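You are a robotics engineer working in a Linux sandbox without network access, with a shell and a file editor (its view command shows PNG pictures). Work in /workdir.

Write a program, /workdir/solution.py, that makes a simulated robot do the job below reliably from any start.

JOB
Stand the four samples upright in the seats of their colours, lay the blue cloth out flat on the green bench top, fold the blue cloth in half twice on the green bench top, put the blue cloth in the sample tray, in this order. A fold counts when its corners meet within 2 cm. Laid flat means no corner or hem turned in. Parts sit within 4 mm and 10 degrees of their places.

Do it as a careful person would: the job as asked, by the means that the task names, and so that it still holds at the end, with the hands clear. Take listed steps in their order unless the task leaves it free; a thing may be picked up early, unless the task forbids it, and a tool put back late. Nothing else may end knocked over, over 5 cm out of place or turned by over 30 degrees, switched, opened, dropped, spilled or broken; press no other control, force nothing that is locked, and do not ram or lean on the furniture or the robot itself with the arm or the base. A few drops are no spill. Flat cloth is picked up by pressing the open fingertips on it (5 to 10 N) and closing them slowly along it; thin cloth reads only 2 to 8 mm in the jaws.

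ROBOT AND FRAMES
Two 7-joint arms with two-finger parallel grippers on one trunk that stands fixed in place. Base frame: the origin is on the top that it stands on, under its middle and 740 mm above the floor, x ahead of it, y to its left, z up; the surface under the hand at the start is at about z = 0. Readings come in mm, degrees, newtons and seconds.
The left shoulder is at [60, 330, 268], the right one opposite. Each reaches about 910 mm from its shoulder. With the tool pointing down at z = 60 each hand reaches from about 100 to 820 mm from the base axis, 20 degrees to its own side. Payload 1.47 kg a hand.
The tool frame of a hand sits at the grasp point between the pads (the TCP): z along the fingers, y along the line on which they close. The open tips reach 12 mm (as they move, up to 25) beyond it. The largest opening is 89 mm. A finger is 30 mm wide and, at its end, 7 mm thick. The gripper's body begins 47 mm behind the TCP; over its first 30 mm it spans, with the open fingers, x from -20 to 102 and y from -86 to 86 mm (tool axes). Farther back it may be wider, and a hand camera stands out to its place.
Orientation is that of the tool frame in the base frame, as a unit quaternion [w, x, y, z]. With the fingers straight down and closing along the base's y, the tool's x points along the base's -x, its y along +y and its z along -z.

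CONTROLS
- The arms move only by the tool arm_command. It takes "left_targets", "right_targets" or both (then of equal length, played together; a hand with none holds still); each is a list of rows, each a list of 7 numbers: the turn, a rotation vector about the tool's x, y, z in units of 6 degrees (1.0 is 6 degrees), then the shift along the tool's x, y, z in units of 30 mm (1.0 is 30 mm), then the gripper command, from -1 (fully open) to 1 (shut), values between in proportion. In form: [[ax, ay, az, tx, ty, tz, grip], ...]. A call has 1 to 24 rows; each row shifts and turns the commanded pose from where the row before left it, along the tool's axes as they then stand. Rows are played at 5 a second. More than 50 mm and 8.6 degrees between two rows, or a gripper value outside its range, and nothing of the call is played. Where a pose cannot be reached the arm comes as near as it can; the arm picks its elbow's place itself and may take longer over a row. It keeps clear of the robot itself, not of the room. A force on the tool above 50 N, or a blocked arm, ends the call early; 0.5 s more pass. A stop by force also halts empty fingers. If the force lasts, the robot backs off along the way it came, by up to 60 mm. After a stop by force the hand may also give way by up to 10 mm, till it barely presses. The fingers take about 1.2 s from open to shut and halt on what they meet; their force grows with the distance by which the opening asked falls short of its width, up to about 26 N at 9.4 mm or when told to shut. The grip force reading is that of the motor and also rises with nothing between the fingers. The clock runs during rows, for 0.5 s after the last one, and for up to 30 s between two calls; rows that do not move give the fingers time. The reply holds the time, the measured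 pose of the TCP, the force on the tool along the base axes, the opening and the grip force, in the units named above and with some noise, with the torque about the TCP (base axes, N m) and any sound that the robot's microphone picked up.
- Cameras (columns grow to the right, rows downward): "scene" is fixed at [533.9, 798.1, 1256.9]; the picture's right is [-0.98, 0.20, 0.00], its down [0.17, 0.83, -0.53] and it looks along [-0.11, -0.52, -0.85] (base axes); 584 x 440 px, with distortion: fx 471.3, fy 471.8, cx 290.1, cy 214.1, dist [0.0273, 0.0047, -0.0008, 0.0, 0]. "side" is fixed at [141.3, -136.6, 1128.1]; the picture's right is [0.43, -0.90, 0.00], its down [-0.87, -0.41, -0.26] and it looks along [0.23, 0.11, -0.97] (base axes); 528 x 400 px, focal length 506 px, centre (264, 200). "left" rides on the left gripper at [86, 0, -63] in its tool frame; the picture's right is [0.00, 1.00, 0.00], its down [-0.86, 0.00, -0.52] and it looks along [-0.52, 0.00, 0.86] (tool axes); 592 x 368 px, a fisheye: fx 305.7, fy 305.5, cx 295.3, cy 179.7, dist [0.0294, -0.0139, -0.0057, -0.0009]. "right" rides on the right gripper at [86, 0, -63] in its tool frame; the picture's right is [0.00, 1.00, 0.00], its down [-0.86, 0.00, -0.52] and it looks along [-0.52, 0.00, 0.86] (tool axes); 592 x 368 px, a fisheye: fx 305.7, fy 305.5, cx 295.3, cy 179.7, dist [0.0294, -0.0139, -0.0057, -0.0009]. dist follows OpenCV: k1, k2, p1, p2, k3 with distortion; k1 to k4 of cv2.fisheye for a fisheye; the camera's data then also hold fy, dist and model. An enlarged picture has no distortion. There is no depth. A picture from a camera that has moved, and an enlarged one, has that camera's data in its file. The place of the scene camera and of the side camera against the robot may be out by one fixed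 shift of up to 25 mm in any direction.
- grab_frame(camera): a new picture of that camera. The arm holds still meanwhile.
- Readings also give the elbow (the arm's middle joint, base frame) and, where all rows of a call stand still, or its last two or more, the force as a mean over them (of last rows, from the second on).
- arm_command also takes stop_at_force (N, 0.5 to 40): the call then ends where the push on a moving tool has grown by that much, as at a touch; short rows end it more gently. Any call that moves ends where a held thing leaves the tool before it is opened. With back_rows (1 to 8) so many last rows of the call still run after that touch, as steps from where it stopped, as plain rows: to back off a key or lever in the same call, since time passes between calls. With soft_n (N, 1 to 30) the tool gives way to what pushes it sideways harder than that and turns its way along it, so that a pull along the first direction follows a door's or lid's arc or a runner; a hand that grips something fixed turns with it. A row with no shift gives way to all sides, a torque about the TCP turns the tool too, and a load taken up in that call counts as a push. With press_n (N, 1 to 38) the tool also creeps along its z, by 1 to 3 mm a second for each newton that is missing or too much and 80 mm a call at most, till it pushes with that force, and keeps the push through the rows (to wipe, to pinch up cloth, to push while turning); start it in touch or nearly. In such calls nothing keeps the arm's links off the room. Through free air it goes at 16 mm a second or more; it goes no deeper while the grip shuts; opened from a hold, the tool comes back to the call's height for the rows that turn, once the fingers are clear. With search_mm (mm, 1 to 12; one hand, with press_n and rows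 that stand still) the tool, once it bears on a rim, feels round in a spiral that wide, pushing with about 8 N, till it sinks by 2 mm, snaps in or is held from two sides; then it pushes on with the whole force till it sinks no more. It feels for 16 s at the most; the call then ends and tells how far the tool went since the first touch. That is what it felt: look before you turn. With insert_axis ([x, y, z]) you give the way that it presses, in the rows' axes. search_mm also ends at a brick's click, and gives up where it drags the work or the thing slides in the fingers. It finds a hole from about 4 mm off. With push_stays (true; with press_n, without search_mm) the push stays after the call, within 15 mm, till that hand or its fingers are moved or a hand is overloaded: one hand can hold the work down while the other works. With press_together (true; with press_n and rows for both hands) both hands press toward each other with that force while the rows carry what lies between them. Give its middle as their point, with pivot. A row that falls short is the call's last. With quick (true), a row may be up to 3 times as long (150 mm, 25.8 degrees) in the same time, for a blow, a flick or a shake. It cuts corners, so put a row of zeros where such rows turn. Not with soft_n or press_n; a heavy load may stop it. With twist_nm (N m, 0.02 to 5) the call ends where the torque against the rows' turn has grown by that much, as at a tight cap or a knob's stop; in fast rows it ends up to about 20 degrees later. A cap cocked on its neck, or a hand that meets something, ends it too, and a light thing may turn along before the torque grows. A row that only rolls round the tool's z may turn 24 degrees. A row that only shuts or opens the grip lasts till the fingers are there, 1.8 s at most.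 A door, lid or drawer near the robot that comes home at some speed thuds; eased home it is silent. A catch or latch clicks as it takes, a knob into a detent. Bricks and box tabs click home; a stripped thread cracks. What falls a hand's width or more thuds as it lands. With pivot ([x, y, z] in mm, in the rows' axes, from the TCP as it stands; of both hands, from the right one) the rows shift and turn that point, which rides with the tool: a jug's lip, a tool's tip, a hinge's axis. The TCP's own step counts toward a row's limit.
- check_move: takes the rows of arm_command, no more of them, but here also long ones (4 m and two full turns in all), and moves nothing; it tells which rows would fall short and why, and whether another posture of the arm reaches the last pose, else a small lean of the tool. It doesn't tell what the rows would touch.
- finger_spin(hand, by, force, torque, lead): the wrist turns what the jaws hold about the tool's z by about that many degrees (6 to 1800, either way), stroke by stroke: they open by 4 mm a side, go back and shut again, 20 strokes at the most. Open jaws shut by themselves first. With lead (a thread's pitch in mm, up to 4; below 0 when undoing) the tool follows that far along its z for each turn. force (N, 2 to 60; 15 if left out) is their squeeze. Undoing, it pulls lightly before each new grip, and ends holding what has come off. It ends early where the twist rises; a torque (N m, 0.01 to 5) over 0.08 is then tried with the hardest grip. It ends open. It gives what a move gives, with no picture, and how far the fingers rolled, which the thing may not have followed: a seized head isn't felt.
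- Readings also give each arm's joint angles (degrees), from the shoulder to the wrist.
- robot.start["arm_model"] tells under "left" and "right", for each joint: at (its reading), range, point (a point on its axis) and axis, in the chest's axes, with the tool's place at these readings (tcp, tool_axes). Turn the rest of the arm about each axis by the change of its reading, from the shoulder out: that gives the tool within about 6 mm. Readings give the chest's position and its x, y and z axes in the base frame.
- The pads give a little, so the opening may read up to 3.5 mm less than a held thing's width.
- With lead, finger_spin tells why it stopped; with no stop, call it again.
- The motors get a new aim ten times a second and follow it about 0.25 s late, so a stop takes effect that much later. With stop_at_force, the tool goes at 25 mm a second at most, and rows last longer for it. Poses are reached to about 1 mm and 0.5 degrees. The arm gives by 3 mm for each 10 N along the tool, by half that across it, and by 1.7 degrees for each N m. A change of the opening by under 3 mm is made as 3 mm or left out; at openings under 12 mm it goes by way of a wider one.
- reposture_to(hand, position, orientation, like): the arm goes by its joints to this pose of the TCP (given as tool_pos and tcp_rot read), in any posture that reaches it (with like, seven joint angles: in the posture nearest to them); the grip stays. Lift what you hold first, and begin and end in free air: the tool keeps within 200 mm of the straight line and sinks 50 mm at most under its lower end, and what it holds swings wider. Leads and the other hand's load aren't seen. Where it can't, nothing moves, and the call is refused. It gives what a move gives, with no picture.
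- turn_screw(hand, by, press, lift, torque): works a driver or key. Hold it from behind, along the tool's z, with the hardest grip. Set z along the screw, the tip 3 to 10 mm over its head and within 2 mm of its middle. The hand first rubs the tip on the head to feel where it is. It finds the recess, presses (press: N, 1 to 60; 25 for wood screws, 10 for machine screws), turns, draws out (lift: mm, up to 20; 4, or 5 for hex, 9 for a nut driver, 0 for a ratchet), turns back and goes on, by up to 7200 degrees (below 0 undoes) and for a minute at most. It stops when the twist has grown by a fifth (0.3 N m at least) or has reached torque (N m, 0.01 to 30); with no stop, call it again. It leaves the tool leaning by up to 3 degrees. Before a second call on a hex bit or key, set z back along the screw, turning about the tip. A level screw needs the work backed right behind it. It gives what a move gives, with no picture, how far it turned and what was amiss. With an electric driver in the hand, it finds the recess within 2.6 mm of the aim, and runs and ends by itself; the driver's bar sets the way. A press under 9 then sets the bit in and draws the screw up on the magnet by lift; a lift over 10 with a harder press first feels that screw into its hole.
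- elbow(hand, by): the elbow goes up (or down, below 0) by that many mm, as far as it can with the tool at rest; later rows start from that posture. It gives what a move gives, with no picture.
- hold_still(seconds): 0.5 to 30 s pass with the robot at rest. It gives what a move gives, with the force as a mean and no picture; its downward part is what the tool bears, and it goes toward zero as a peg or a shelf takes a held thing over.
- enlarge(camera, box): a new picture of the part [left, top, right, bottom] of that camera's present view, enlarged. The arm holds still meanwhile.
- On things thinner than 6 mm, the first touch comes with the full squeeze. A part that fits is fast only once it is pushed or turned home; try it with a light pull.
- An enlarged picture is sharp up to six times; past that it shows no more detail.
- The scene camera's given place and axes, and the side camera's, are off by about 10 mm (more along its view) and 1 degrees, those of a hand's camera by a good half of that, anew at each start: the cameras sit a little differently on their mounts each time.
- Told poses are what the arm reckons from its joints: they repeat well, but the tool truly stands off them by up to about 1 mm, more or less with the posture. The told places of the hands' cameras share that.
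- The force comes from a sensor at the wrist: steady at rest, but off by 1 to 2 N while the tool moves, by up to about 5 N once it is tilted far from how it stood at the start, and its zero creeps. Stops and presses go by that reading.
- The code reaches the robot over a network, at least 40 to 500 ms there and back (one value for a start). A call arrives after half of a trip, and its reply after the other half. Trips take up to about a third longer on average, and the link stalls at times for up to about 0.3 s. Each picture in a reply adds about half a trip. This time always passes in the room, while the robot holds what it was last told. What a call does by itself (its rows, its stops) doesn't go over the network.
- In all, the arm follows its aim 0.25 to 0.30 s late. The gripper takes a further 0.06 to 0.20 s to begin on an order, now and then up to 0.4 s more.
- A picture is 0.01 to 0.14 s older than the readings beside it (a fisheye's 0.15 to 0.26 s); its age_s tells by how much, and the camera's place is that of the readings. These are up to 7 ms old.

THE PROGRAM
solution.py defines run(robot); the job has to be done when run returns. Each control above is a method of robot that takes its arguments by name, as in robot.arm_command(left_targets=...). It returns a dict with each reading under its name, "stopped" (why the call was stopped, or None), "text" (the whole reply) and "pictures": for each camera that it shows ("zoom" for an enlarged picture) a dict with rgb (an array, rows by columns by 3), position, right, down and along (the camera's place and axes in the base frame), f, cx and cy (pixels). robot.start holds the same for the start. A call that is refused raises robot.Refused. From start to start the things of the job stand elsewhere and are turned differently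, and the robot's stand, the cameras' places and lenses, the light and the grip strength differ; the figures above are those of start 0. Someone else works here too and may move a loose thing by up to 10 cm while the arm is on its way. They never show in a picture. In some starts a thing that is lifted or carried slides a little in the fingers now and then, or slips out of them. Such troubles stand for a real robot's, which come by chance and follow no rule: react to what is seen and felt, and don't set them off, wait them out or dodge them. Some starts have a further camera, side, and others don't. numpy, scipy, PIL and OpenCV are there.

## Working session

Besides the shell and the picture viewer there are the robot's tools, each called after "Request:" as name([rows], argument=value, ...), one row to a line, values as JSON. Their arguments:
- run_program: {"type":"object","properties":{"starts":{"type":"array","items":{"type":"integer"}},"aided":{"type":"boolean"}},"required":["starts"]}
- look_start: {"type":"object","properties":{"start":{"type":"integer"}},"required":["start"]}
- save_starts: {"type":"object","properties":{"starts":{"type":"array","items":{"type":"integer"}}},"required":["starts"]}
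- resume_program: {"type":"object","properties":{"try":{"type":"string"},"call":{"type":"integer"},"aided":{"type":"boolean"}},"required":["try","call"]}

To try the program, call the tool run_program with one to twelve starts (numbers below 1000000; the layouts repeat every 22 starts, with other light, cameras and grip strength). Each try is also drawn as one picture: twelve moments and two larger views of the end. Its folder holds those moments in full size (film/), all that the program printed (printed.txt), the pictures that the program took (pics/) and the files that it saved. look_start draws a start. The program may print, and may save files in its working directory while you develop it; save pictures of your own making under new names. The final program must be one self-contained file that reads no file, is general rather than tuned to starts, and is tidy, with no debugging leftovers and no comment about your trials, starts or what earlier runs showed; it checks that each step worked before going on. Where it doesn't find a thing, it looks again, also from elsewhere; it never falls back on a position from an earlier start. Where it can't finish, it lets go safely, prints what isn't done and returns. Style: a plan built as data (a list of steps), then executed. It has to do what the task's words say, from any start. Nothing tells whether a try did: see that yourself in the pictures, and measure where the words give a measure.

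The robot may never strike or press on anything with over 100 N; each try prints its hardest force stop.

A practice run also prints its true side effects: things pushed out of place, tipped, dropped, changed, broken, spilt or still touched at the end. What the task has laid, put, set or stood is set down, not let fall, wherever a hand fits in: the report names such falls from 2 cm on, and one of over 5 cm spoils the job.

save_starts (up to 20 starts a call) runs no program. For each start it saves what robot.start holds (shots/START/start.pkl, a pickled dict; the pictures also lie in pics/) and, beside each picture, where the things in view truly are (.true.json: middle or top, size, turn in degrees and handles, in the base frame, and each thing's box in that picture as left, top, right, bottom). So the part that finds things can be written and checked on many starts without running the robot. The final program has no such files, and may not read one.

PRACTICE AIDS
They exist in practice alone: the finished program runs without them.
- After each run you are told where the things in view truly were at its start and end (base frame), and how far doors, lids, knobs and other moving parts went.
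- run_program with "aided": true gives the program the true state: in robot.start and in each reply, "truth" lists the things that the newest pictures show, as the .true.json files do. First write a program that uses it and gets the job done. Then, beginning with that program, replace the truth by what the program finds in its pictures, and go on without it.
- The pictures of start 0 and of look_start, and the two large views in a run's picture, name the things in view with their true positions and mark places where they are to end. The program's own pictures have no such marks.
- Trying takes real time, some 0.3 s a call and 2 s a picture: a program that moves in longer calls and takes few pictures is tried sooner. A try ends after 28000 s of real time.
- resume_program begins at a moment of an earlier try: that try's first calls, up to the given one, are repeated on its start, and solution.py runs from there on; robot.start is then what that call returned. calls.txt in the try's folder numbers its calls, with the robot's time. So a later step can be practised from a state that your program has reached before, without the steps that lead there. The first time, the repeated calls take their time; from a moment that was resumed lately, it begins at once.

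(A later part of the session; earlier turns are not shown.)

```bash
cd /workdir && cat dev/lib1.py; cat dev/ortho.py dev/kin.py; for f in dev/e2[0-3].py dev/e19.py dev/e15.py dev/e13.py dev/e11.py; do echo "## $f"; cat $f; done
```

```text
import numpy as np, cv2, pickle, time, os
from scipy.spatial.transform import Rotation as Rot

def print(*a):
    open('log.txt','a').write(' '.join(str(x) for x in a)+'\n')
DOWN=np.diag([-1.,1.,-1.])
SH={'left':np.array([60.,330.]),'right':np.array([60.,-330.])}
def q2R(q): return Rot.from_quat([q[1],q[2],q[3],q[0]]).as_matrix()
def Rz(a): return Rot.from_euler('z',a,degrees=True).as_matrix()
def Ry(a): return Rot.from_euler('y',a,degrees=True).as_matrix()
def Rx(a): return Rot.from_euler('x',a,degrees=True).as_matrix()
def ori(yaw,pitch=0,roll=0): return Rz(yaw)@Ry(pitch)@Rx(roll)@DOWN
def wrap(a): return (a+180)%360-180
def ang(v): return np.degrees(np.arctan2(v[1],v[0]))
def unit(v): v=np.array(v,float); return v/np.linalg.norm(v)
def dirv(a): return np.array([np.cos(np.radians(a)),np.sin(np.radians(a))])
def P3(xy,z): return np.array([xy[0],xy[1],z],float)
def split(R):
    z=R[:,2]; ax=np.cross([0,0,-1.],z); s=np.linalg.norm(ax)
    lean=ax/s*np.arctan2(s,-z[2]) if s>1e-9 else np.zeros(3)
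    M=Rot.from_rotvec(-lean).as_matrix()@R@DOWN
    return ang(M[:,0]),lean
def join(yaw,lean): return Rot.from_rotvec(lean).as_matrix()@Rz(yaw)@DOWN
def az(h,p,R=None):
    w=np.array(p[:2],float)
    if R is not None: w=w-250*R[:2,2]
    return ang(w-SH[h])
def relyaw(h,p,yaw): return (yaw-az(h,p))%360
def best_yaw(h,p,yaw,period=180):
    c=[yaw+k*period for k in range(int(360/period))]
    return min(c,key=lambda y:abs(relyaw(h,p,y)-180))
def opening2g(mm): return float(np.clip(1-2*mm/89.,-1,1))
class Cam:
    def __init__(s,pic):
        s.rgb=pic['rgb']; s.p=np.array(pic['position'],float); s.R=np.array([pic['right'],pic['down'],pic['along']],float).T
        s.f=np.array([pic['f'],pic.get('fy',pic['f'])]); s.c=np.array([pic['cx'],pic['cy']]); s.model=pic.get('model'); s.d=np.array(pic.get('dist',[0]*5),float)
    def project(s,P):
        q=(np.asarray(P,float)-s.p)@s.R
        if s.model=='fisheye':
            r=np.hypot(q[...,0],q[...,1])+1e-9; t=np.arctan2(r,q[...,2]); t2=t*t
            m=q[...,:2]*(t*(1+t2*(s.d[0]+t2*(s.d[1]+t2*(s.d[2]+t2*s.d[3]))))/r)[...,None]
        else:
            m=q[...,:2]/np.maximum(q[...,2:],1e-3); r2=(m*m).sum(-1,keepdims=True)
            m=m*(1+s.d[0]*r2+s.d[1]*r2*r2)
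        return m*s.f+s.c
    def ray(s,uv):
        m=(np.asarray(uv,float)-s.c)/s.f; r=np.linalg.norm(m,axis=-1,keepdims=True)+1e-12; t=r.copy()
        if s.model=='fisheye':
            for _ in range(8): t2=t*t; t=r/(1+t2*(s.d[0]+t2*(s.d[1]+t2*(s.d[2]+t2*s.d[3]))))
            v=np.concatenate([m/r*np.sin(t),np.cos(t)],-1)
        else:
            for _ in range(8): t=r/(1+s.d[0]*t*t+s.d[1]*t**4)
            v=np.concatenate([m/r*t,np.ones_like(t)],-1)
        v=v@s.R.T
        return v/np.linalg.norm(v,axis=-1,keepdims=True)
    def plane(s,uv,z=0):
        v=s.ray(uv); return s.p+v*((z-s.p[2])/v[...,2:])
    def box(s,c,half):
        uv=s.project(np.array([[c[0]+a*half,c[1]+b*half,c[2]] for a,b in((1,0),(0,1),(-1,0),(0,-1))]))
        H,W=s.rgb.shape[:2]
        return [int(max(0,uv[:,0].min())),int(max(0,uv[:,1].min())),int(min(W,uv[:,0].max())),int(min(H,uv[:,1].max()))]
class Bot:
    def __init__(s,robot):
        s.r=robot; s.last=robot.start; s.grip={'left':-1.,'right':-1.}; s.n=0; s.t0=time.time()
        for h in s.grip:
            o=robot.start[h+'_opening']
            s.grip[h]=1. if robot.start[h+'_grasp_force']>8 or o<3 else opening2g(o)
    def pose(s,h): return np.array(s.last[h+'_tool_pos'],float), q2R(s.last[h+'_tcp_rot'])
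    def call(s,name,**k):
        r=getattr(s.r,name)(**k); s.n+=1
        if 'left_tool_pos' in r: s.last=r
        return r
    def path(s,h,way):
        p,R=s.pose(h); yaw,lean=split(R); j7=s.last[h+'_joint angles'][6]
        guess=az(h,p,R)+(180+j7 if h=='left' else 180-j7)
        yaw=guess+wrap(yaw-guess)
        out=[np.r_[p,yaw,lean,s.grip[h]]]
        for w in way:
            v=out[-1].copy()
            if w[0] is not None: v[:3]=w[0]
            if len(w)>1 and w[1] is not None:
                y,v[4:7]=split(w[1]); a=az(h,v[:3],w[1]); v[3]=a+(y-a)%360
            if len(w)>2: v[7]=w[2]
            out.append(v)
        return out
    def count(s,a,b,step,turn):
        return max(1,int(np.ceil(max(np.linalg.norm(b[:3]-a[:3])/step,(abs(b[3]-a[3])+np.degrees(np.linalg.norm(b[4:7]-a[4:7])))/turn)-1e-6)))
    def move(s,ways,step=45,turn=8.4,n=None,ramp=False,**k):
        paths={h:s.path(h,w) for h,w in ways.items()}; m=len(next(iter(paths.values())))
        rows={h:[] for h in ways}
        for i in range(m-1):
            c=n or max(s.count(P[i],P[i+1],step,turn) for P in paths.values())
            for h,P in paths.items():
                for j in range(c):
                    a=P[i]+(P[i+1]-P[i])*j/c; b=P[i]+(P[i+1]-P[i])*(j+1)/c
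                    Ra=join(a[3],a[4:7]); Rb=join(b[3],b[4:7])
                    rows[h].append([*map(float,Rot.from_matrix(Ra.T@Rb).as_rotvec(degrees=True)/6),*map(float,Ra.T@(b[:3]-a[:3])/30),float(b[7] if ramp else P[i+1][7])])
        for h,P in paths.items(): s.grip[h]=P[-1][7]
        N=len(rows[h])
        for i in range(0,N,24):
            r=s.call('arm_command',**{h+'_targets':rows[h][i:i+24] for h in rows},**k)
            if r['stopped']:
                if 'stop_at_force' not in k: print('stopped',r['stopped'])
                break
        else:
            for h,P in paths.items():
                e=np.linalg.norm(s.pose(h)[0]-P[-1][:3])
                if e>8 and 'press_n' not in k: print('  short by %.0f'%e,h,s.last[h+'_joint angles'])
        return r
    def go(s,h,*way,**k): return s.move({h:list(way)},**k)
    def snap(s,cam,tag,box=None):
        r=s.call('grab_frame',camera=cam) if box is None else s.call('enlarge',camera=cam,box=box)
        pic=r['pictures'][cam if box is None else 'zoom']
        pickle.dump({'pic':pic,'state':{k:v for k,v in s.last.items() if k!='pictures'},'truth':r.get('truth')},open(f'{tag}.pkl','wb'))
        cv2.imwrite(f'p{s.n:03d}_{tag}.png',pic['rgb'][:,:,::-1])
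        return Cam(pic)
    def truth(s,name='blue cloth',key='centre'):
        for t in s.last.get('truth',[]):
            if t['name']==name and key in t: return t
    def st(s,tag,*hs):
        r=s.last; c=s.truth()
        print('#%d'%s.n,tag,'t',r['t'],'real %.0f'%(time.time()-s.t0),*[(np.round(r[h+'_tool_pos']).astype(int).tolist(),r[h+'_wrist_force'],r[h+'_opening']) for h in hs], c and (np.array(c['own_corners']).astype(int).tolist(),c['lies_open'],c['top_z']))
    def corners(s): return np.array(s.truth()['own_corners'])
    def view(s,h,c,tag,height=560,half=260,yaw=None):
        a=az(h,c); yaw=a+180 if yaw is None else yaw
        R=ori(yaw,18); cam=P3(c,height)
        s.go(h,(cam-R@[86,0,-63],R,-1))
        f=s.snap(h,tag+'_f')
        z=s.snap(h,tag,f.box(P3(c,0),half))
        return f,z
def tip(o): return 12+13*np.sqrt(max(0,1-(o/89.)**2))
def pinch(b,spots,width=40,force=7):
    g=opening2g(width)
    b.move({h:[(P3(p,90),R,g),(P3(p,tip(width)+8),R,g)] for h,(p,R) in spots.items()})
    b.move({h:[(None,None,g)] for h in spots},n=4,press_n=force); b.st('pressed',*spots)
    b.move({h:[(None,None,1)] for h in spots},n=8,ramp=True,press_n=force); b.st('pinched',*spots)

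def blue(rgb):
    f=cv2.GaussianBlur(rgb.astype(np.float32),(0,0),0.8)
    return (f[...,2]-f[...,1])/(f.sum(-1)+30)
def outline(cam,z=2):
    m=(blue(cam.rgb)>0.02).astype(np.uint8)
    m=cv2.morphologyEx(m,cv2.MORPH_OPEN,np.ones((2,2),np.uint8))
    cs,_=cv2.findContours(m,cv2.RETR_EXTERNAL,cv2.CHAIN_APPROX_NONE)
    c=max(cs,key=cv2.contourArea)[:,0].astype(float)
    return cam.plane(c,z)[:,:2]
PARK={'left':([300,480,330],ori(210)),'right':([300,-480,330],ori(150))}
def inward(O,p,r=40):
    X,Y=np.meshgrid(np.arange(-r,r+1,4),np.arange(-r,r+1,4)); G=np.c_[X.ravel(),Y.ravel()]; G=G[np.hypot(*G.T)<=r]
    ins=np.array([cv2.pointPolygonTest(O.astype(np.float32),tuple(map(float,p+g)),False)>0 for g in G])
    return unit(G[ins].mean(0)), ins.mean()*360
def pinch2(b,spots,width=34,force=6,drift=0.5):
    """spots: hand -> (centre at the start, inward direction, R)"""
    g=opening2g(width)
    b.move({h:[(P3(p,90),R,g),(P3(p,tip(width)+3),R,g)] for h,(p,d,R) in spots.items()})
    b.move({h:[(None,None,g)] for h in spots},n=2,press_n=force); b.st('pressed',*spots)
    b.move({h:[(b.pose(h)[0]+P3(d*drift*(width-2)/2,0),None,1)] for h,(p,d,R) in spots.items()},n=6,ramp=True,press_n=force); b.st('pinched',*spots)
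def hang_lay(b,h,L=420,release=True):
    p,_=b.pose(h)
    b.go(h,(P3(p,200),None),([390,100,440],None)); b.st('up',h)
    b.go(h,([390,60,330],None),([390,100-L*0.95,32],None),step=30); b.st('laid',h)
    if release:
        b.go(h,(None,None,0),(b.pose(h)[0]+[0,-20,10],None),(b.pose(h)[0]+[0,-20,100],None),step=25)
def stretch_lay(b,yc=-30,yaws=(135,225)):
    pl,pr=b.pose('left')[0],b.pose('right')[0]; D=np.linalg.norm(pl-pr); a0=ang(pl-pr); m=(pl+pr)/2
    b.move({'left':[(P3(pl,150),None)],'right':[(P3(pr,150),None)]})
    W={'left':[],'right':[]}; D2=min(D,250)
    Rl,Rr=b.pose('left')[1],b.pose('right')[1]
    for t in (0.5,1):
        c=m[:2]+(np.array([330,yc])-m[:2])*t; u=dirv(a0+(90-a0)*t)*(D+(D2-D)*t)/2
        W['left'].append((P3(c+u,150+210*t),ori(yaws[0]) if t==1 else None)); W['right'].append((P3(c-u,150+210*t),ori(yaws[1]) if t==1 else None))
    b.move(W); b.st('lifted','left','right')
    r=b.move({'left':[([330,yc+215,360],None)],'right':[([330,yc-215,360],None)]},step=4.5,stop_at_force=3); 
    b.st('stretched','left','right'); 
    pl,pr=b.pose('left')[0],b.pose('right')[0]; D=np.linalg.norm(pl-pr); print('D',D,r['stopped'])
    b.snap('scene','hang',Cam(b.r.start['pictures']['scene']).box([330,yc,220],330) if 'pictures' in b.r.start and 'scene' in b.r.start['pictures'] else None)
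    e=D/2-4
    b.move({h:[([190,yc+s*e,350],None),([240,yc+s*e,290],None),([500,yc+s*e,50],None),([540,yc+s*e,29],None)] for h,s in(('left',1),('right',-1))},step=30); b.st('laid2','left','right')
    b.move({h:[(None,None,opening2g(30))] for h in ('left','right')}); b.st('opened','left','right')
    b.move({h:[(b.pose(h)[0]+[15,s*15,0],None),(b.pose(h)[0]+[15,s*15,100],None)] for h,s in(('left',1),('right',-1))},step=25)
    return D

def view2(b,h,c,tag,half=260):
    R=ori(az(h,c)+180,18); cam=P3(c,690)
    o='left' if h=='right' else 'right'
    b.move({h:[(cam-R@[86,0,-63],R,-1)],o:[PARK[o]]})
    f=Cam(dict(rgb=np.zeros((368,592,3)),position=cam,right=R[:,1],down=R@[-.856,0,-.517],along=R@[-.517,0,.856],f=305.7,cx=295.3,cy=179.7,model='fisheye'))
    z=b.snap(h,tag,[180,0,410,230]); b.st(tag)
    return z
def both(f): return {h:f(h) for h in('left','right')}
def pick_yaw(h,pts,yaws):
    best=max((0,180),key=lambda o:min(180-abs(relyaw(h,pts[0],yaws[0]+o)+(y-yaws[0])-(az(h,p)-az(h,pts[0]))-180) for p,y in zip(pts,yaws)))
    return best
def pinch3(b,spots,width=42,force=6,n=8):
    g=opening2g(width)
    b.move({h:[(P3(p,90),R,g),(P3(p,tip(width)+3),R,g)] for h,(p,R) in spots.items()})
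    b.move({h:[(None,None,g)] for h in spots},n=2,press_n=force)
    b.move({h:[(None,None,1)] for h in spots},n=n,ramp=True,press_n=force); b.st('pinched',*spots)

def pinch4(b,spots,width=44,force=6,n=6,fast=False):
    """spots: hand -> (point of the inner pad's face, inward direction, R)"""
    g=opening2g(width)
    b.move({h:[(P3(p-d*width/2,90),R,g),(P3(p-d*width/2,tip(width)+3),R,g)] for h,(p,d,R) in spots.items()})
    b.move({h:[(None,None,g)] for h in spots},n=2,press_n=force)
    b.move({h:[(b.pose(h)[0]+P3(d*(width-2)/2,0),None,1)] for h,(p,d,R) in spots.items()},n=n,ramp=True,press_n=force); b.move({h:[(None,None,1)] for h in spots}); b.st("pinched",*spots)
S={'left':1,'right':-1}

def pinch5(b,spots,width=36,tries=3):
    todo=dict(spots)
    for k in range(tries):
        pinch4(b,{h:(p+d*6*k,d,R) for h,(p,d,R) in todo.items()},width=width+6*k)
        todo={h:v for h,v in todo.items() if b.last[h+'_opening']<1.2}
        if not todo: return True
        b.move({h:[(b.pose(h)[0]+[0,0,30],None)] for h in todo})
    return False
def fold(b,c,t,n,apex=0.75,zl=32,width=36,depth=32,land=28):
    """c,t: hand->corner, target; n inward"""
    e=unit(c['left']-c['right'])
    p=both(lambda h:c[h]-S[h]*11*e+depth*n)
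    R=both(lambda h:ori(ang(n)+90*S[h]))
    pinch5(b,both(lambda h:(p[h],n,R[h])),width=width)
    e2=unit(t['left']-t['right']); m=(t['left']+t['right'])/2; n2=np.array([e2[1],-e2[0]]); n2*=np.sign(n2@n)
    half=np.linalg.norm(p['left']-p['right'])/2+2
    q=both(lambda h:m+S[h]*half*e2-land*n2)
    L=np.linalg.norm(q['left']-p['left'])/2
    W=both(lambda h:[(P3(p[h]+(q[h]-p[h])*f,26+z),None) for f,z in((0.3,L*0.6*min(1,apex*1.25)),(0.5,L*apex),(0.7,L*0.6*min(1,apex*1.25)),(0.93,25),(1,zl-26))])
    b.move(W,step=25); b.st('laid','left','right')
    b.snap('left','fa')
    b.move(both(lambda h:[(b.pose(h)[0]+P3(12*n2,0),None,opening2g(30))]),n=4,ramp=True); b.st('opened','left','right')
    b.move(both(lambda h:[(b.pose(h)[0]+P3(35*n2,0),None),(b.pose(h)[0]+P3(35*n2,150),None)]),step=20); b.st('wiped')
def drag(b,h,p,d,force=3,yaw=None,step=6):
    R=ori(best_yaw(h,p,ang(d)+90 if yaw is None else yaw))
    b.go(h,(P3(p,90),R,1),(P3(p,31),R))
    b.go(h,(None,None),n=2,press_n=force); b.st('pressed',h)
    b.go(h,(b.pose(h)[0]+P3(d,0),None),step=step,press_n=force); b.st('dragged',h)
    b.go(h,(b.pose(h)[0]+[0,0,90],None)); b.st('up',h)
def lean_ori(yaw,n,deg):
    """fingers lean so that the finger on the +n side is higher"""
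    return Rot.from_rotvec(np.radians(deg)*np.array([n[1],-n[0],0])).as_matrix()@ori(yaw)
def sweep(b,spots,width=64,lean=2.5,force=4):
    """spots: hand->(pin point, outward dir, yaw)"""
    b.move({h:[(P3(p,70),lean_ori(y,n,lean),1),(P3(p,34),None)] for h,(p,n,y) in spots.items()})
    b.move({h:[(None,None,1)] for h in spots},n=3,press_n=force); b.st('pinned',*spots)
    W={}
    for h,(p,n,y) in spots.items():
        q=b.pose(h)[0]
        W[h]=[(q+P3(n*o/2,tip(o)-25+o/2*np.radians(lean)),None,opening2g(o)) for o in np.linspace(0,width,9)[1:]]
    b.move(W,n=1,press_n=force); b.st('swept',*spots)
    b.move({h:[(b.pose(h)[0]+[0,0,90],ori(y))] for h,(p,n,y) in spots.items()}); b.st('up',*spots)
def fold2(b,c,t,n,zl=32,width=36,depth=32,land=26,side=16,yaws=None,extra=0):
    e=unit(c['left']-c['right'])
    p=both(lambda h:c[h]-S[h]*side*e+depth*n)
    Y=yaws or both(lambda h:ang(n)+90*S[h])
    pinch5(b,both(lambda h:(p[h],n,ori(Y[h]))),width=width)
    e2=unit(t['left']-t['right']); m=(t['left']+t['right'])/2; n2=np.array([e2[1],-e2[0]]); n2*=np.sign(n2@n)
    half=np.linalg.norm(p['left']-p['right'])/2+extra
    q=both(lambda h:m+S[h]*half*e2-land*n2)
    L=np.linalg.norm(q['left']-p['left'])/2
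    for seg in (((0.1,0.25),(0.3,0.7),(0.5,0.97)),((0.62,0.94),(0.74,0.84),(0.85,0.66)),((0.94,0.40),(0.985,0.18)),((1,(zl-26)/L),)):
        b.move(both(lambda h:[(P3(p[h]+(q[h]-p[h])*f,26+z*L),None) for f,z in seg]),step=20); b.st('f%.2f'%seg[-1][0],'left','right')
    b.snap('left','fa'); b.snap('right','fb')
    b.move(both(lambda h:[(b.pose(h)[0]+P3(6*n2,0),None,opening2g(24))]),n=3,ramp=True)
    b.move(both(lambda h:[(b.pose(h)[0]+[0,0,45],None)])); b.st('opened','left','right')
    b.snap('left','fc'); b.snap('right','fd')
    sweep(b,both(lambda h:(q[h]-28*n2+S[h]*4*e2,n2,Y[h])))
    b.snap('left','fe'); b.snap('right','ff')
def probe(b,ways):
    paths={h:b.path(h,w) for h,w in ways.items()}; rows={h:[] for h in ways}
    for h,P in paths.items():
        for a,c in zip(P,P[1:]):
            Ra=join(a[3],a[4:7]); Rb=join(c[3],c[4:7])
            rows[h].append([*map(float,Rot.from_matrix(Ra.T@Rb).as_rotvec(degrees=True)/6),*map(float,Ra.T@(c[:3]-a[:3])/30),-1.])
    try: return b.r.check_move(**{h+'_targets':rows[h] for h in rows})['text']
    except b.r.Refused as e: return 'refused '+str(e)
def pinch6(b,spots,width=44,force=6,n=6,lean=(3,3)):
    """spots: hand -> (point of the inner pad's face, inward direction, yaw)"""
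    g=opening2g(width)
    def at(p,d,y,o,l,z):
        R=lean_ori(y,d,l); return P3(p-d*o/2,z)-R[:,2]*tip(o),R
    b.move({h:[(*at(p,d,y,width,lean[0],60),g),(*at(p,d,y,width,lean[0],6),g)] for h,(p,d,y) in spots.items()})
    b.move({h:[(None,None,g)] for h in spots},n=3,press_n=force)
    W={}
    for h,(p,d,y) in spots.items():
        q=b.pose(h)[0]; W[h]=[]
        for f in np.linspace(0,1,n+1)[1:]:
            o=width*(1-f); l=lean[0]+(lean[1]-lean[0])*f*f; a,R=at(p,d,y,max(o,2),l,0)
            W[h].append((P3(a,q[2]),R,opening2g(o)))
    b.move(W,n=1,press_n=force); b.move({h:[(None,None,1)] for h in spots}); b.st("pinched",*spots)
def fold3(b,c,t,n,Y,zl=32,gap=8,depth=48,land=44,side=14,lean=(3,6),force=8,do_sweep=True):
    e=unit(c['left']-c['right'])
    p=both(lambda h:c[h]-S[h]*side*e+depth*n)
    pinch6(b,both(lambda h:(p[h],n,Y[h])),width=depth+gap,lean=lean,force=force)
    e2=unit(t['left']-t['right']); m=(t['left']+t['right'])/2; n2=np.array([e2[1],-e2[0]]); n2*=np.sign(n2@n)
    half=np.linalg.norm(p['left']-p['right'])/2
    q=both(lambda h:m+S[h]*half*e2-land*n2)
    L=np.linalg.norm(q['left']-p['left'])/2
    for seg in (((0.1,0.25),(0.3,0.7),(0.5,0.97)),((0.62,0.94),(0.74,0.84),(0.85,0.66),(0.94,0.40),(0.985,0.18)),((1,(zl-26)/L),)):
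        b.move(both(lambda h:[(P3(p[h]+(q[h]-p[h])*f,26+z*L),ori(Y[h])) for f,z in seg]),step=20); b.st('f%.2f'%seg[-1][0],'left','right')
    b.snap('left','fa'); b.snap('right','fb')
    b.move(both(lambda h:[(b.pose(h)[0]+P3(18*n2,0),None,opening2g(40))]),n=4,ramp=True); b.st('opened','left','right')
    b.move(both(lambda h:[(b.pose(h)[0]+P3(15*n2,50),None)])); b.st('lifted','left','right')
    b.snap('left','fc'); b.snap('right','fd')
    if do_sweep: sweep(b,both(lambda h:(q[h]-15*n2+S[h]*2*e2,n2,Y[h])),width=70)
    b.snap('left','fe'); b.snap('right','ff')
def carry(b,p,n,Y,depth,length,lean=(5,8),gap=8,shift=(-60,60)):
    h='left'
    pinch6(b,{h:(p+depth*n,n,Y)},width=depth+gap,lean=lean,force=9)
    b.snap('left','ff',[235,165,355,285]); q=p+depth*n; H=length-depth
    b.go(h,(P3(q+n*H*0.3,26+H*0.6),ori(Y)),(P3(q+n*H*0.8,26+H+40),None),step=20); b.st('hang',h)
    b.snap('left','fb',[235,165,355,285]); b.snap('left','fa')
    q=q+np.array(shift)
    b.go(h,(P3(q+n*(H+10),26+H+30),None),(P3(q+n*H*0.8,26+H*0.85),None),(P3(q+n*H*0.25,26+H*0.35),None),(P3(q,34),None),step=15); b.st('laid',h)
    b.snap('side','fd',[100,60,330,290]); b.snap('left','fc')
    b.go(h,(b.pose(h)[0]-P3(n*(depth+4)/2,0),None,opening2g(depth+6)),n=6,ramp=True); b.st('opened',h)
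    b.go(h,(b.pose(h)[0]+[0,0,80],None)); b.st('up',h)
    b.snap('left','fe')
    view2(b,'right',[390,-10],'v2')
import sys; sys.path.insert(0,'dev')
from lib1 import *
import builtins; print=builtins.print
from mont import mont
def ortho(c,x0,x1,y0,y1,res,z=0):
    X,Y=np.meshgrid(np.arange(x1,x0,-res),np.arange(y1,y0,-res),indexing='ij')
    uv=c.project(np.stack([X,Y,X*0+z],-1)).astype(np.float32)
    return cv2.remap(c.rgb,uv[...,0],uv[...,1],cv2.INTER_CUBIC)
def show(f,B=(120,680,-330,230),res=1.0,gain=1.5,grid=True):
    d=pickle.load(open(f,'rb')); c=Cam(d['pic'])
    o=np.clip(ortho(c,*B,res)[:,:,::-1]*gain,0,255).astype(np.uint8).copy()
    px=lambda p:(int((B[3]-p[1])/res),int((B[1]-p[0])/res))
    if grid:
      for x in range(0,800,100):
        for y in range(-500,500,100): cv2.drawMarker(o,px((x,y)),(255,255,255),0,6)
    for t in d['truth'] or []:
        if t['name']=='blue cloth':
            for k,p in enumerate(t['own_corners']): cv2.circle(o,px(p),4,(0,0,255),1); cv2.putText(o,str(k),px((p[0]+5,p[1]-5)),0,0.5,(0,255,255),1)
    return o
if __name__=='__main__':
    fs=sys.argv[3:]
    mont([show(f) for f in fs],'v/m.png',int(sys.argv[1]),int(sys.argv[2]),[f[5:-4] for f in fs])
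import sys; sys.path.insert(0,'dev')
from lib1 import *
import builtins; print=builtins.print
from scipy.optimize import least_squares
M=pickle.load(open('shots/0/start.pkl','rb'))['arm_model']['left']
AT=np.array(M['at']); PT=np.array(M['point'])+[0,0,268]; AX=np.array(M['axis']); RG=np.array(M['range'])
def fk(q):
    R=np.eye(3); t=np.zeros(3); pts=[]
    for k in range(7):
        pts.append(R@PT[k]+t)
        Rk=Rot.from_rotvec(AX[k]/np.linalg.norm(AX[k])*np.radians(q[k]-AT[k])).as_matrix()
        t=R@(PT[k]-Rk@PT[k])+t; R=R@Rk
    return R@(np.array(M['tcp'])+[0,0,268])+t, R@np.array(M['tool_axes']).T, np.array(pts)
def ik(p,R,q0,w=0.01):
    def f(q):
        a,B,_=fk(q); return np.r_[a-p,3*Rot.from_matrix(B@R.T).as_rotvec(degrees=True),w*(q-q0)]
    r=least_squares(f,np.clip(q0,RG[:,0]+3,RG[:,1]-3),bounds=(RG[:,0]+2,RG[:,1]-2)); return r.x,np.linalg.norm(r.fun[:6])
if __name__=='__main__':
    print(fk([-23.5,-91.6,-39.3,178.6,-39.4,92.7,35.5]))
    rng=np.random.default_rng(0); out=[]
    for k in range(60):
        q,e=ik(P3(SH['left']+125*dirv(60),40),ori(240),rng.uniform(RG[:,0],RG[:,1]))
        if e<1:
            P=fk(q)[2]-[60,330,0]; P=P@Rz(-60).T
            out.append((q.round().astype(int).tolist(),P[3].round().tolist(),P[5].round().tolist()))
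    for o in sorted(out,key=lambda o:-o[1][2]): print(*o)
## dev/e20.py
def run(robot):
    b=Bot(robot)
    b.move({'left':[([450,150,200],ori(90))],'right':[PARK['right']]}); b.st('p','left','right')
    carry(b,np.array([585.,-152]),unit([-1,0.04]),88,58,230)
## dev/e21.py
def run(robot):
    b=Bot(robot); h='left'
    T=b.truth('sample tray','top') or [t for t in robot.start['truth'] if t['name']=='sample tray'][0]
    c=np.array([352.,393]); ya=-18; ex=dirv(ya); ey=dirv(ya+90)
    def look(tag,at,H,yaw,pitch,boxes,back=0):
        R=ori(yaw,pitch); cam=P3(at+back*dirv(yaw),H)
        if tag=='d': b.go(h,(P3(cam,200),R))
        b.go(h,(cam-R@[86,0,-63],R,-1)); f=b.snap(h,tag); b.st(tag,h)
        for k,(p,half) in enumerate(boxes): b.snap(h,tag+str(k),f.box(p,half))
    s=c-165*ey
    look('a',c-50*ey,380,180+ya,20,[(P3(c-40*ey,10),190)])
    look('b',s,230,90+ya,20,[(P3(s,20),125)]+[(P3(s+ex*k*57,15),30) for k in(-1.5,-.5,.5,1.5)])
    look('c',c-20*ey,200,90+ya,0,[(np.array(t['centre']),40) for t in robot.start['truth'] if t['name'].split()[-1] in('handle','runner','ferrule','cap')],back=-60)
    look('d',s,150,90+ya,-15,[(P3(s+ex*k*57,20),40) for k in(-1.5,-.5,.5,1.5)],back=-170)
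## dev/e22.py
def run(robot):
    b=Bot(robot); h='left'
    a=60
    b.move({'left':[(P3(SH[h]+300*dirv(a),200),ori(a+180))],'right':[PARK['right']]}); b.st('p',h)
    for rel in (180,90,270,135,225):
        for r in (200,160,120):
            t=probe(b,{h:[(P3(SH[h]+260*dirv(a),130),ori(a+rel)),(P3(SH[h]+r*dirv(a),130),None),(P3(SH[h]+r*dirv(a),40),None)]})
            print(rel,r,t[26:300])
    for rel,r in ((180,120),(90,120),(270,120),(180,150)):
        q=Rot.from_matrix(ori(a+rel)).as_quat()
        try:
            x=b.call('reposture_to',hand=h,position=[*map(float,P3(SH[h]+r*dirv(a),130))],orientation=[float(q[3]),*map(float,q[:3])])
            print('repo',rel,r,x['t'],x['left_joint angles'],x['left_elbow'],x['stopped'])
            print(probe(b,{h:[(P3(SH[h]+r*dirv(a),40),None),(P3(SH[h]+r*dirv(a),130),None),(P3(SH[h]+250*dirv(a),130),None),(P3(SH[h]+380*dirv(a),130),None),(P3(SH[h]+380*dirv(a),40),None)]})[:300])
            b.snap('scene','s%d_%d'%(rel,r))
        except robot.Refused as e: print('refused',rel,r,e)
## dev/e23.py
def run(robot):
    b=Bot(robot); h='left'
    def look(tag,cam,yaw,pitch,box=None):
        R=ori(yaw,pitch); b.go(h,(cam-R@[86,0,-63],R,-1),(None,None),(None,None)); b.st(tag,h)
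        print('   err',(b.pose(h)[0]-(cam-R@[86,0,-63])).round(1),b.last['left_joint angles'])
        f=Cam(dict(rgb=np.zeros((368,592,3)),position=cam,right=R[:,1],down=R@[-.856,0,-.517],along=R@[-.517,0,.856],f=305.7,cx=295.3,cy=179.7,model='fisheye'))
        return b.snap(h,tag,box and f.box(*box))
    p=b.pose('left')[0]; q=b.pose('right')[0]
    b.move({'left':[(P3(p,380),None)],'right':[PARK['right']]})
    look('survey',P3(SH[h]+390*dirv(45),690),225,18)
    t=b.truth('sample tray','top'); ya=t['yaw']; c=np.array(t['top'][:2])-30*dirv(ya+90); a=az(h,c)
    cc=SH[h]+dirv(a)*max(300,np.linalg.norm(c-SH[h]))
    look('top',P3(cc,520),a+180,22,(P3(c,10),230))
    c=c-20*dirv(ya+90)
    look('l',P3(cc,300),a+95,22,(P3(c,10),160))
    look('r',P3(cc,300),a+265,22,(P3(c,10),160))
    look('o',P3(cc+130*dirv(a),260),a+180,0,(P3(c,10),160))
    look('cloth',P3([330,-40],690),az(h,[330,-40])+180,18)
## dev/e19.py
def run(robot):
    b=Bot(robot); K={'left':(1,2),'right':(0,3)}
    print(lean_ori(180,np.array([0,1.]),5)[:,1:].round(2).tolist())
    for gap,dep,lean,force in ((8,40,(3,6),8),(8,40,(5,5),8),(8,48,(3,6),8),(8,34,(3,6),8),(8,40,(2,2),12),(8,40,(4,10),8)):
        C=b.corners()[:,:2]; sp={}; n={}
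        for h in K:
            n[h]=np.array([0.,-S[h]]); c=C[list(K[h])]
            p=np.array([c[:,0].min()-13,S[h]*(S[h]*c[:,1]).max()])+dep*n[h]
            sp[h]=(p,n[h],180)
        if sp['left'][0][1]-sp['right'][0][1]<190: break
        pinch6(b,sp,width=dep+gap,force=force,lean=lean)
        b.move(both(lambda h:[(b.pose(h)[0]+P3(-n[h]*3,45),ori(180))]),step=15); b.st('LIFT %d %d %s %d'%(gap,dep,lean,force),'left','right')
        b.move(both(lambda h:[(P3(sp[h][0]-n[h]*8,34),None)]),step=15)
        b.move(both(lambda h:[(b.pose(h)[0]-P3(n[h]*25,0),None,opening2g(50)),(b.pose(h)[0]-P3(n[h]*25,-50),None)]),n=3,ramp=True); b.st('rel')
## dev/e15.py
def run(robot):
    b=Bot(robot)
    b.move({'left':[([330,200,200],ori(180))],'right':[([300,-150,200],ori(0))]}); b.st('p','left','right')
    for gap,L in((160,125),(125,160)):
      for cx in (290,380,480):
        for th in (0,20,40):
            u=dirv(th); v=dirv(th+90); c=np.array([cx,-30])
            W={'left':[],'right':[]}
            for s,z in((1,120),(1,26),(0.6,130),(0,170),(-0.6,130),(-1,30)):
                W['left'].append((P3(c+u*gap/2+v*L*s,z),ori(180+th))); W['right'].append((P3(c-u*gap/2+v*L*s,z),ori(th)))
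            print(gap,cx,th,probe(b,W).replace('\n',' ')[:330])
## dev/e13.py
def run(robot):
    b=Bot(robot); C=b.corners()[:,:2]
    b.go('right',PARK['right'])
    h='left'; n=np.array([0.,-1]); p=np.array([510.,152])+40*n
    R=ori(best_yaw(h,p,ang(n)+90))
    pinch5(b,{h:(p,n,R)},width=44)
    q=np.array([495.,-165])-32*n; L=np.linalg.norm(q-p)/2
    for f,z in ((0.25,0.6),(0.5,1.0),(0.8,0.6),(1,0.06)):
        b.go(h,(P3(p+(q-p)*f,26+z*L),None),step=20); b.st('f%.2f'%f,h)
    b.snap('left','fa')
    b.go(h,(b.pose(h)[0]+P3(12*n,0),None,opening2g(30)),n=4,ramp=True); b.st('opened',h)
    b.snap('left','fb')
    b.go(h,(b.pose(h)[0]+P3(35*n,0),None),(b.pose(h)[0]+P3(35*n,150),None),step=20); b.st('wiped')
    view2(b,'right',[390,-10],'v2')
## dev/e11.py
def run(robot):
    b=Bot(robot); C=b.corners()[:,:2]; b.grip=both(lambda h:1)
    p=both(lambda h:b.pose(h)[0][:2]); t={'left':C[2],'right':C[3]}
    e2=unit(t['left']-t['right']); m=(t['left']+t['right'])/2; n2=np.array([e2[1],-e2[0]])
    half=np.linalg.norm(p['left']-p['right'])/2+2
    q=both(lambda h:m+S[h]*half*e2-28*n2)
    L=np.linalg.norm(q['left']-p['left'])/2
    for f,z in ((0.25,0.6),(0.5,1.0),(0.65,0.85),(0.8,0.6),(0.92,0.3),(1,0.04)):
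        b.move(both(lambda h:[(P3(p[h]+(q[h]-p[h])*f,26+z*L),None)]),step=20); b.st('f%.2f'%f,'left','right')
    b.snap('left','fa'); b.snap('right','fb')
    b.move(both(lambda h:[(b.pose(h)[0]+P3(12*n2,0),None,opening2g(30))]),n=4,ramp=True); b.st('opened','left','right')
    b.move(both(lambda h:[(b.pose(h)[0]+P3(35*n2,0),None),(b.pose(h)[0]+P3(35*n2,150),None)]),step=20); b.st('wiped')
    view2(b,'right',[390,-10],'v2')
```

```bash
cd /workdir && ls runs | tr '\n' ' '; echo; for f in dev/e[4-9].py dev/e10.py dev/e12.py dev/e16.py dev/e17.py dev/e18.py; do echo "## $f"; cat $f; done; cat dev/mont.py; ls runs/012_start0
```

```text
002_start1 004_start0 005_start0 006_start0 006_start15 006_start20 006_start21 007_start0 007_start14 007_start15 007_start2 007_start20 007_start21 007_start5 007_start6 008_start0 009_start0 010_start0 011_start0 012_start0 013_start0 014_start0 015_start0 016_start0 017_start0 018_start0 019_start0 020_start0 021_start0 022_start0 023_start0 024_start0 025_start0 026_start0 027_start0 028_start0 029_start0 030_start7 031_start1 031_start11 031_start16 031_start20 031_start3 031_start30 031_start4 031_start6 031_start7 031_start9 032_start7 033_start1 033_start11 033_start16 033_start20 033_start3 033_start30 033_start4 033_start6 033_start9 034_start0 035_start0 036_start20 036_start7 037_start40 037_start46 037_start47 037_start48 037_start50 037_start53 037_start54 037_start55 037_start60 037_start61 
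## dev/e4.py
def run(robot):
    b=Bot(robot); h='right'
    cl=np.array(b.truth()['centre']); top=b.truth()['top_z']
    p=cl[:2]+[35,0]
    if np.linalg.norm(p-SH[h])<215: p=SH[h]+215*unit(p-SH[h])
    R=ori(az(h,p)+180)
    b.move({'left':[PARK['left']],'right':[(P3(p,170),R,opening2g(30))]})
    b.go(h,(P3(p,top-12),R)); b.go(h,(None,None,1)); b.st('shut',h)
    hang_lay(b,h,380)
    f,z=b.view(h,[390,-90],'v0'); b.st('v0',h); O=outline(z)
    C=b.corners(); k=int(np.argmax(C[:,1]))
    d,a=inward(O,C[k,:2]); p=C[k,:2]+14*d
    pinch2(b,{h:(p,d,ori(best_yaw(h,p,ang(d)+90)))})
    hang_lay(b,h,420,release=False)
    f,z=b.view('left',[390,-60],'v1'); b.st('v1',h); O=outline(z)
    C=b.corners(); sc=[(cv2.pointPolygonTest(O.astype(np.float32),tuple(map(float,C[j,:2])),True),inward(O,C[j,:2])[1],j) for j in((k+1)%4,(k+3)%4)]
    print(sc); j=min(sc,key=lambda s:s[1])[2]
    d,a=inward(O,C[j,:2]); p=C[j,:2]+14*d
    pinch2(b,{'left':(p,d,ori(best_yaw('left',p,ang(d)+90)))})
    stretch_lay(b)
    b.go('left',PARK['left'])
    f,z=b.view(h,[390,-30],'v2'); b.st('v2',h)
## dev/e5.py
def run(robot):
    b=Bot(robot); C=b.corners()[:,:2]
    e=unit(C[2]-C[3]); n=np.array([e[1],-e[0]])
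    d={'left':unit(n-e),'right':unit(n+e)}; c={'left':C[2],'right':C[3]}; S={'left':1,'right':-1}
    yc=-30; yaw={}; yaw2={}
    for h in d:
        y0=ang(d[h])+90; y1=y0+wrap(-45*S[h]+90-y0)
        o=pick_yaw(h,[c[h],[560,yc+S[h]*130],[190,yc+S[h]*130]],[y0,y1,y1]); yaw[h]=y0+o; yaw2[h]=y1+o
    print(yaw,yaw2)
    b.move(both(lambda h:[(P3(c[h],200),ori(yaw[h]))]))
    pinch3(b,both(lambda h:(c[h]+23*d[h],ori(yaw[h]))))
    e=312/2-28
    b.move(both(lambda h:[(P3(c[h]+23*d[h]+[40,0],150),None),([520,yc+S[h]*e,410],ori(yaw2[h])),([585,yc+S[h]*e,405],None)]),step=35); b.st('hang','left','right')
    b.move(both(lambda h:[([520,yc+S[h]*e,345],None),([260,yc+S[h]*e,60],None),([200,yc+S[h]*e,30],None)]),step=30); b.st('laid','left','right')
    b.snap('left','a'); b.snap('right','b')
    b.move(both(lambda h:[(b.pose(h)[0]+[0,0,-2],None,opening2g(25))])); b.st('opened','left','right')
    b.snap('left','c'); b.snap('right','d')
    b.move(both(lambda h:[(b.pose(h)[0]+[-35,35*S[h],0],None)]),step=10); b.st('wiped','left','right')
    b.snap('left','e'); b.snap('right','f')
    b.move(both(lambda h:[(b.pose(h)[0]+[0,0,150],None)]))
    view2(b,'right',[370,-30],'v')
## dev/e6.py
def run(robot):
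    b=Bot(robot); C=b.corners()[:,:2]
    e=unit(C[2]-C[3]); n=np.array([e[1],-e[0]])
    K={'left':2,'right':3}; S={'left':1,'right':-1}
    first=True
    for name,angle,width,face,lat in [('par',0,44,4,10),('par',0,34,2,10),('par',0,44,-6,10),('par',0,28,2,5),('perp',90,44,4,10),('perp',90,34,-4,10),('diag',45,60,6,0),('diag',45,44,14,0),('d22',22,44,4,5)]:
        C=b.corners()[:,:2]; sp={}; D={}
        for h in K:
            u=-S[h]*e; d=u*np.cos(np.radians(angle))+n*np.sin(np.radians(angle)); w=n*np.cos(np.radians(angle))-u*np.sin(np.radians(angle))
            if angle>45: w=-w
            p=C[K[h]]+d*(face+width/2)+w*lat; sp[h]=(p,ori(best_yaw(h,p,ang(d)+90))); D[h]=d
        if first: b.move(both(lambda h:[(P3(sp[h][0],200),sp[h][1])])); first=False
        print(name,width,face,lat)
        pinch3(b,sp,width,n=6)
        b.move(both(lambda h:[(b.pose(h)[0]+[10,0,45],None)])); b.st('lift','left','right')
        b.move(both(lambda h:[(P3(sp[h][0],29),None)]))
        b.move(both(lambda h:[(None,None,opening2g(width))]))
        b.move(both(lambda h:[(b.pose(h)[0]+P3(-D[h]*10,5),None),(b.pose(h)[0]+P3(-D[h]*10,65),None)])); b.st('rel')
    view2(b,'right',[370,-30],'v')
## dev/e7.py
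def run(robot):
    b=Bot(robot); C=b.corners()[:,:2]
    e=unit(C[2]-C[3]); n=np.array([e[1],-e[0]])
    c={'left':C[2],'right':C[3]}; d=both(lambda h:-S[h]*e)
    yc=-30; p=both(lambda h:c[h]+40*d[h]+10*n)
    pinch4(b,both(lambda h:(p[h],d[h],ori(ang(n)+180))))
    e=312/2-40
    b.move(both(lambda h:[(P3(p[h]+[40,0],150),None),([520,yc+S[h]*e,410],ori(180)),([575,yc+S[h]*e,405],None)]),step=35); b.st('hang','left','right')
    b.move(both(lambda h:[([510,yc+S[h]*e,345],None),([270,yc+S[h]*e,60],None),([215,yc+S[h]*e,30],None)]),step=30); b.st('laid','left','right')
    b.snap('left','a'); b.snap('right','b')
    b.move(both(lambda h:[(b.pose(h)[0]+[0,S[h]*20,-2],None,opening2g(44))]),n=4,ramp=True); b.st('opened','left','right')
    b.snap('left','c'); b.snap('right','d')
    b.move(both(lambda h:[(b.pose(h)[0]+[0,10*S[h],5],None),(b.pose(h)[0]+[0,10*S[h],150],None)]))
    view2(b,'right',[390,-30],'v')
## dev/e8.py
def run(robot):
    b=Bot(robot); C=b.corners()[:,:2]
    e=unit(C[2]-C[3]); n=np.array([e[1],-e[0]])
    c={'left':C[2],'right':C[3]}
    yc=-10; p=both(lambda h:c[h]-S[h]*11*e+32*n)
    pinch4(b,both(lambda h:(p[h],n,ori(ang(n)+90*S[h]))),width=36)
    e=np.linalg.norm(p['left']-p['right'])/2+2
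    R=both(lambda h:ori(90*S[h]))
    b.move(both(lambda h:[(P3(p[h]+[40,0],150),None),([260,yc+S[h]*e,410],R[h]),([140,yc+S[h]*e,415],None)]),step=35); b.st('hang','left','right')
    b.snap('side','s')
    b.move(both(lambda h:[([200,yc+S[h]*e,370],None),([500,yc+S[h]*e,60],None),([550,yc+S[h]*e,30],None)]),step=30); b.st('laid','left','right')
    b.snap('left','a'); b.snap('right','b')
    b.move(both(lambda h:[(b.pose(h)[0]+[12,0,-1],None,opening2g(30))]),n=4,ramp=True); b.st('opened','left','right')
    b.snap('left','c'); b.snap('right','d')
    b.move(both(lambda h:[(b.pose(h)[0]+[35,0,0],None),(b.pose(h)[0]+[35,0,150],None)]),step=20); b.st('wiped')
    view2(b,'right',[390,-10],'v')
## dev/e9.py
def brush(b,h,p0,p1,z=29):
    d=unit(np.array(p1)-p0); R=ori(best_yaw(h,p0,ang(d)+90))
    b.go(h,(P3(p0,120),R,1),(P3(p0,z),R))
    b.go(h,(P3(p1,z),R),step=15); b.go(h,(P3(p1,120),R)); b.st('brushed',h)
def fold(b,c,t,n,apex=0.75,zl=32):
    """c,t: hand->corner, target; n inward"""
    e=unit(c['left']-c['right'])
    p=both(lambda h:c[h]-S[h]*11*e+32*n)
    R=both(lambda h:ori(ang(n)+90*S[h]))
    pinch4(b,both(lambda h:(p[h],n,R[h])),width=36)
    e2=unit(t['left']-t['right']); m=(t['left']+t['right'])/2; n2=np.array([e2[1],-e2[0]]); n2*=np.sign(n2@n)
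    half=np.linalg.norm(p['left']-p['right'])/2+2
    q=both(lambda h:m+S[h]*half*e2-28*n2)
    L=np.linalg.norm(q['left']-p['left'])/2
    W=both(lambda h:[(P3(p[h]+(q[h]-p[h])*f,26+z),None) for f,z in((0.3,L*0.6*min(1,apex*1.25)),(0.5,L*apex),(0.7,L*0.6*min(1,apex*1.25)),(0.93,25),(1,zl-26))])
    b.move(W,step=25); b.st('laid','left','right')
    b.snap('left','fa')
    b.move(both(lambda h:[(b.pose(h)[0]+P3(12*n2,0),None,opening2g(30))]),n=4,ramp=True); b.st('opened','left','right')
    b.move(both(lambda h:[(b.pose(h)[0]+P3(35*n2,0),None),(b.pose(h)[0]+P3(35*n2,150),None)]),step=20); b.st('wiped')
def run(robot):
    b=Bot(robot); C=b.corners()[:,:2]
    b.move({'right':[PARK['right']]})
    d=unit([-1,1]); brush(b,'left',C[1]-35*d,C[1]+45*d)
    view2(b,'right',[390,-10],'v1')
    C=b.corners()[:,:2]
    e=unit(C[1]-C[0]); n=np.array([e[1],-e[0]])
    fold(b,{'left':C[1],'right':C[0]},{'left':C[2],'right':C[3]},n)
    view2(b,'right',[390,-10],'v2')
## dev/e10.py
def run(robot):
    b=Bot(robot); C=b.corners()[:,:2]
    C[1]=C[0]+C[2]-C[3]
    e=unit(C[1]-C[0]); n=np.array([e[1],-e[0]])
    fold(b,{'left':C[1],'right':C[0]},{'left':C[2],'right':C[3]},n)
    view2(b,'right',[390,-10],'v2')
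## dev/e12.py
def run(robot):
    b=Bot(robot); C=b.corners()[:,:2]
    b.go('right',PARK['right'])
    drag(b,'left',C[1]+[-15,-20],C[2]-C[1],force=3)
    b.go('left',PARK['left']); C=b.corners()[:,:2]
    drag(b,'right',C[0]+[-15,20],C[3]-C[0],force=1.5)
    view2(b,'right',[390,-10],'v2')
## dev/e16.py
def run(robot):
    b=Bot(robot)
    b.move({'left':[([450,200,200],ori(180))],'right':[([300,-50,200],ori(0))]}); b.st('p','left','right')
    fold3(b,{'left':np.array([592.,141]),'right':np.array([398.,148])},{'left':np.array([578.,-169]),'right':np.array([390.,-169])},unit([-0.05,-1]),{'left':177,'right':-3},zl=35)
    view2(b,'right',[390,-10],'v2')
## dev/e17.py
def run(robot):
    b=Bot(robot); h='left'
    b.move({'left':[([450,200,200],ori(180))],'right':[PARK['right']]})
    n=unit([-0.05,-1]); p=np.array([576.,138])+40*n; R=ori(177); w=44; box=[245,175,345,275]
    g=opening2g(w)
    b.go(h,(P3(p-n*w/2,90),R,g),(P3(p-n*w/2,tip(w)+3),R,g))
    b.go(h,(None,None,g),n=2,press_n=6); b.snap(h,'z44',box)
    for o in (34,24,15,0):
        b.go(h,(b.pose(h)[0]+P3(n*(w-max(o,2))/2,0),None,opening2g(o)),n=2,ramp=True,press_n=6); w=o; b.st('o%d'%o,h); b.snap(h,'z%02d'%o,box)
    b.go(h,(b.pose(h)[0]+[0,0,12],None)); b.st('lift',h); b.snap(h,'zl',box)
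    b.go(h,(b.pose(h)[0]+[0,-15,25],None)); b.st('lift',h); b.snap(h,'zm',box)
## dev/e18.py
def run(robot):
    b=Bot(robot); K={'left':(1,2),'right':(0,3)}
    for edge,w,force in ((12,36,6),(12,44,6),(12,30,6),(18,40,6),(12,40,10),(12,52,6),(8,36,9),(14,36,4)):
        C=b.corners()[:,:2]; sp={}; n={}
        for h in K:
            n[h]=np.array([0.,-S[h]]); c=C[list(K[h])]
            p=np.array([c[:,0].min()-15,S[h]*(S[h]*c[:,1]).min()])+(edge+w)*n[h]
            sp[h]=(p,n[h],ori(180))
        pinch4(b,sp,width=w,force=force)
        b.move(both(lambda h:[(b.pose(h)[0]+P3(n[h]*15,50),None)]),step=15); b.st('LIFT %d %d %d'%(edge,w,force),'left','right')
        b.move(both(lambda h:[(b.pose(h)[0]+P3(-n[h]*(15+w*0.7),-46),None)]),step=15)
        b.move(both(lambda h:[(None,None,opening2g(40)),(b.pose(h)[0]+[0,0,50],None)]),n=3); b.st('rel')
import sys,cv2,numpy as np,os
def mont(files,out,cols=3,w=592,labels=None):
    ims=[]
    for k,f in enumerate(files):
        im=cv2.imread(f) if isinstance(f,str) else f
        im=cv2.resize(im,(w,int(im.shape[0]*w/im.shape[1])),interpolation=cv2.INTER_AREA if w<im.shape[1] else cv2.INTER_CUBIC)
        lab=labels[k] if labels else (os.path.basename(f)[:-4] if isinstance(f,str) else str(k))
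        cv2.putText(im,lab,(4,16),0,0.5,(0,0,255),1)
        ims.append(im)
    rows=[]
    for i in range(0,len(ims),cols):
        r=ims[i:i+cols]; h=max(x.shape[0] for x in r)
        r=[np.pad(x,((0,h-x.shape[0]),(0,0),(0,0))) for x in r]
        r+= [np.zeros((h,w,3),np.uint8)]*(cols-len(r))
        rows.append(np.hstack(r))
    cv2.imwrite(out,np.vstack(rows))
if __name__=='__main__':
    os.path.exists(sys.argv[1]) and sys.argv[1] not in sys.argv[4:] and os.remove(sys.argv[1])
    mont([f for f in sys.argv[4:] if os.path.exists(f)],sys.argv[1],int(sys.argv[2]),int(sys.argv[3]))
calls.txt
fa.pkl
film
film.png
log.txt
p006_v1.png
p011_fa.png
p015_v2.png
pics
printed.txt
solution.py
v1.pkl
v2.pkl
```

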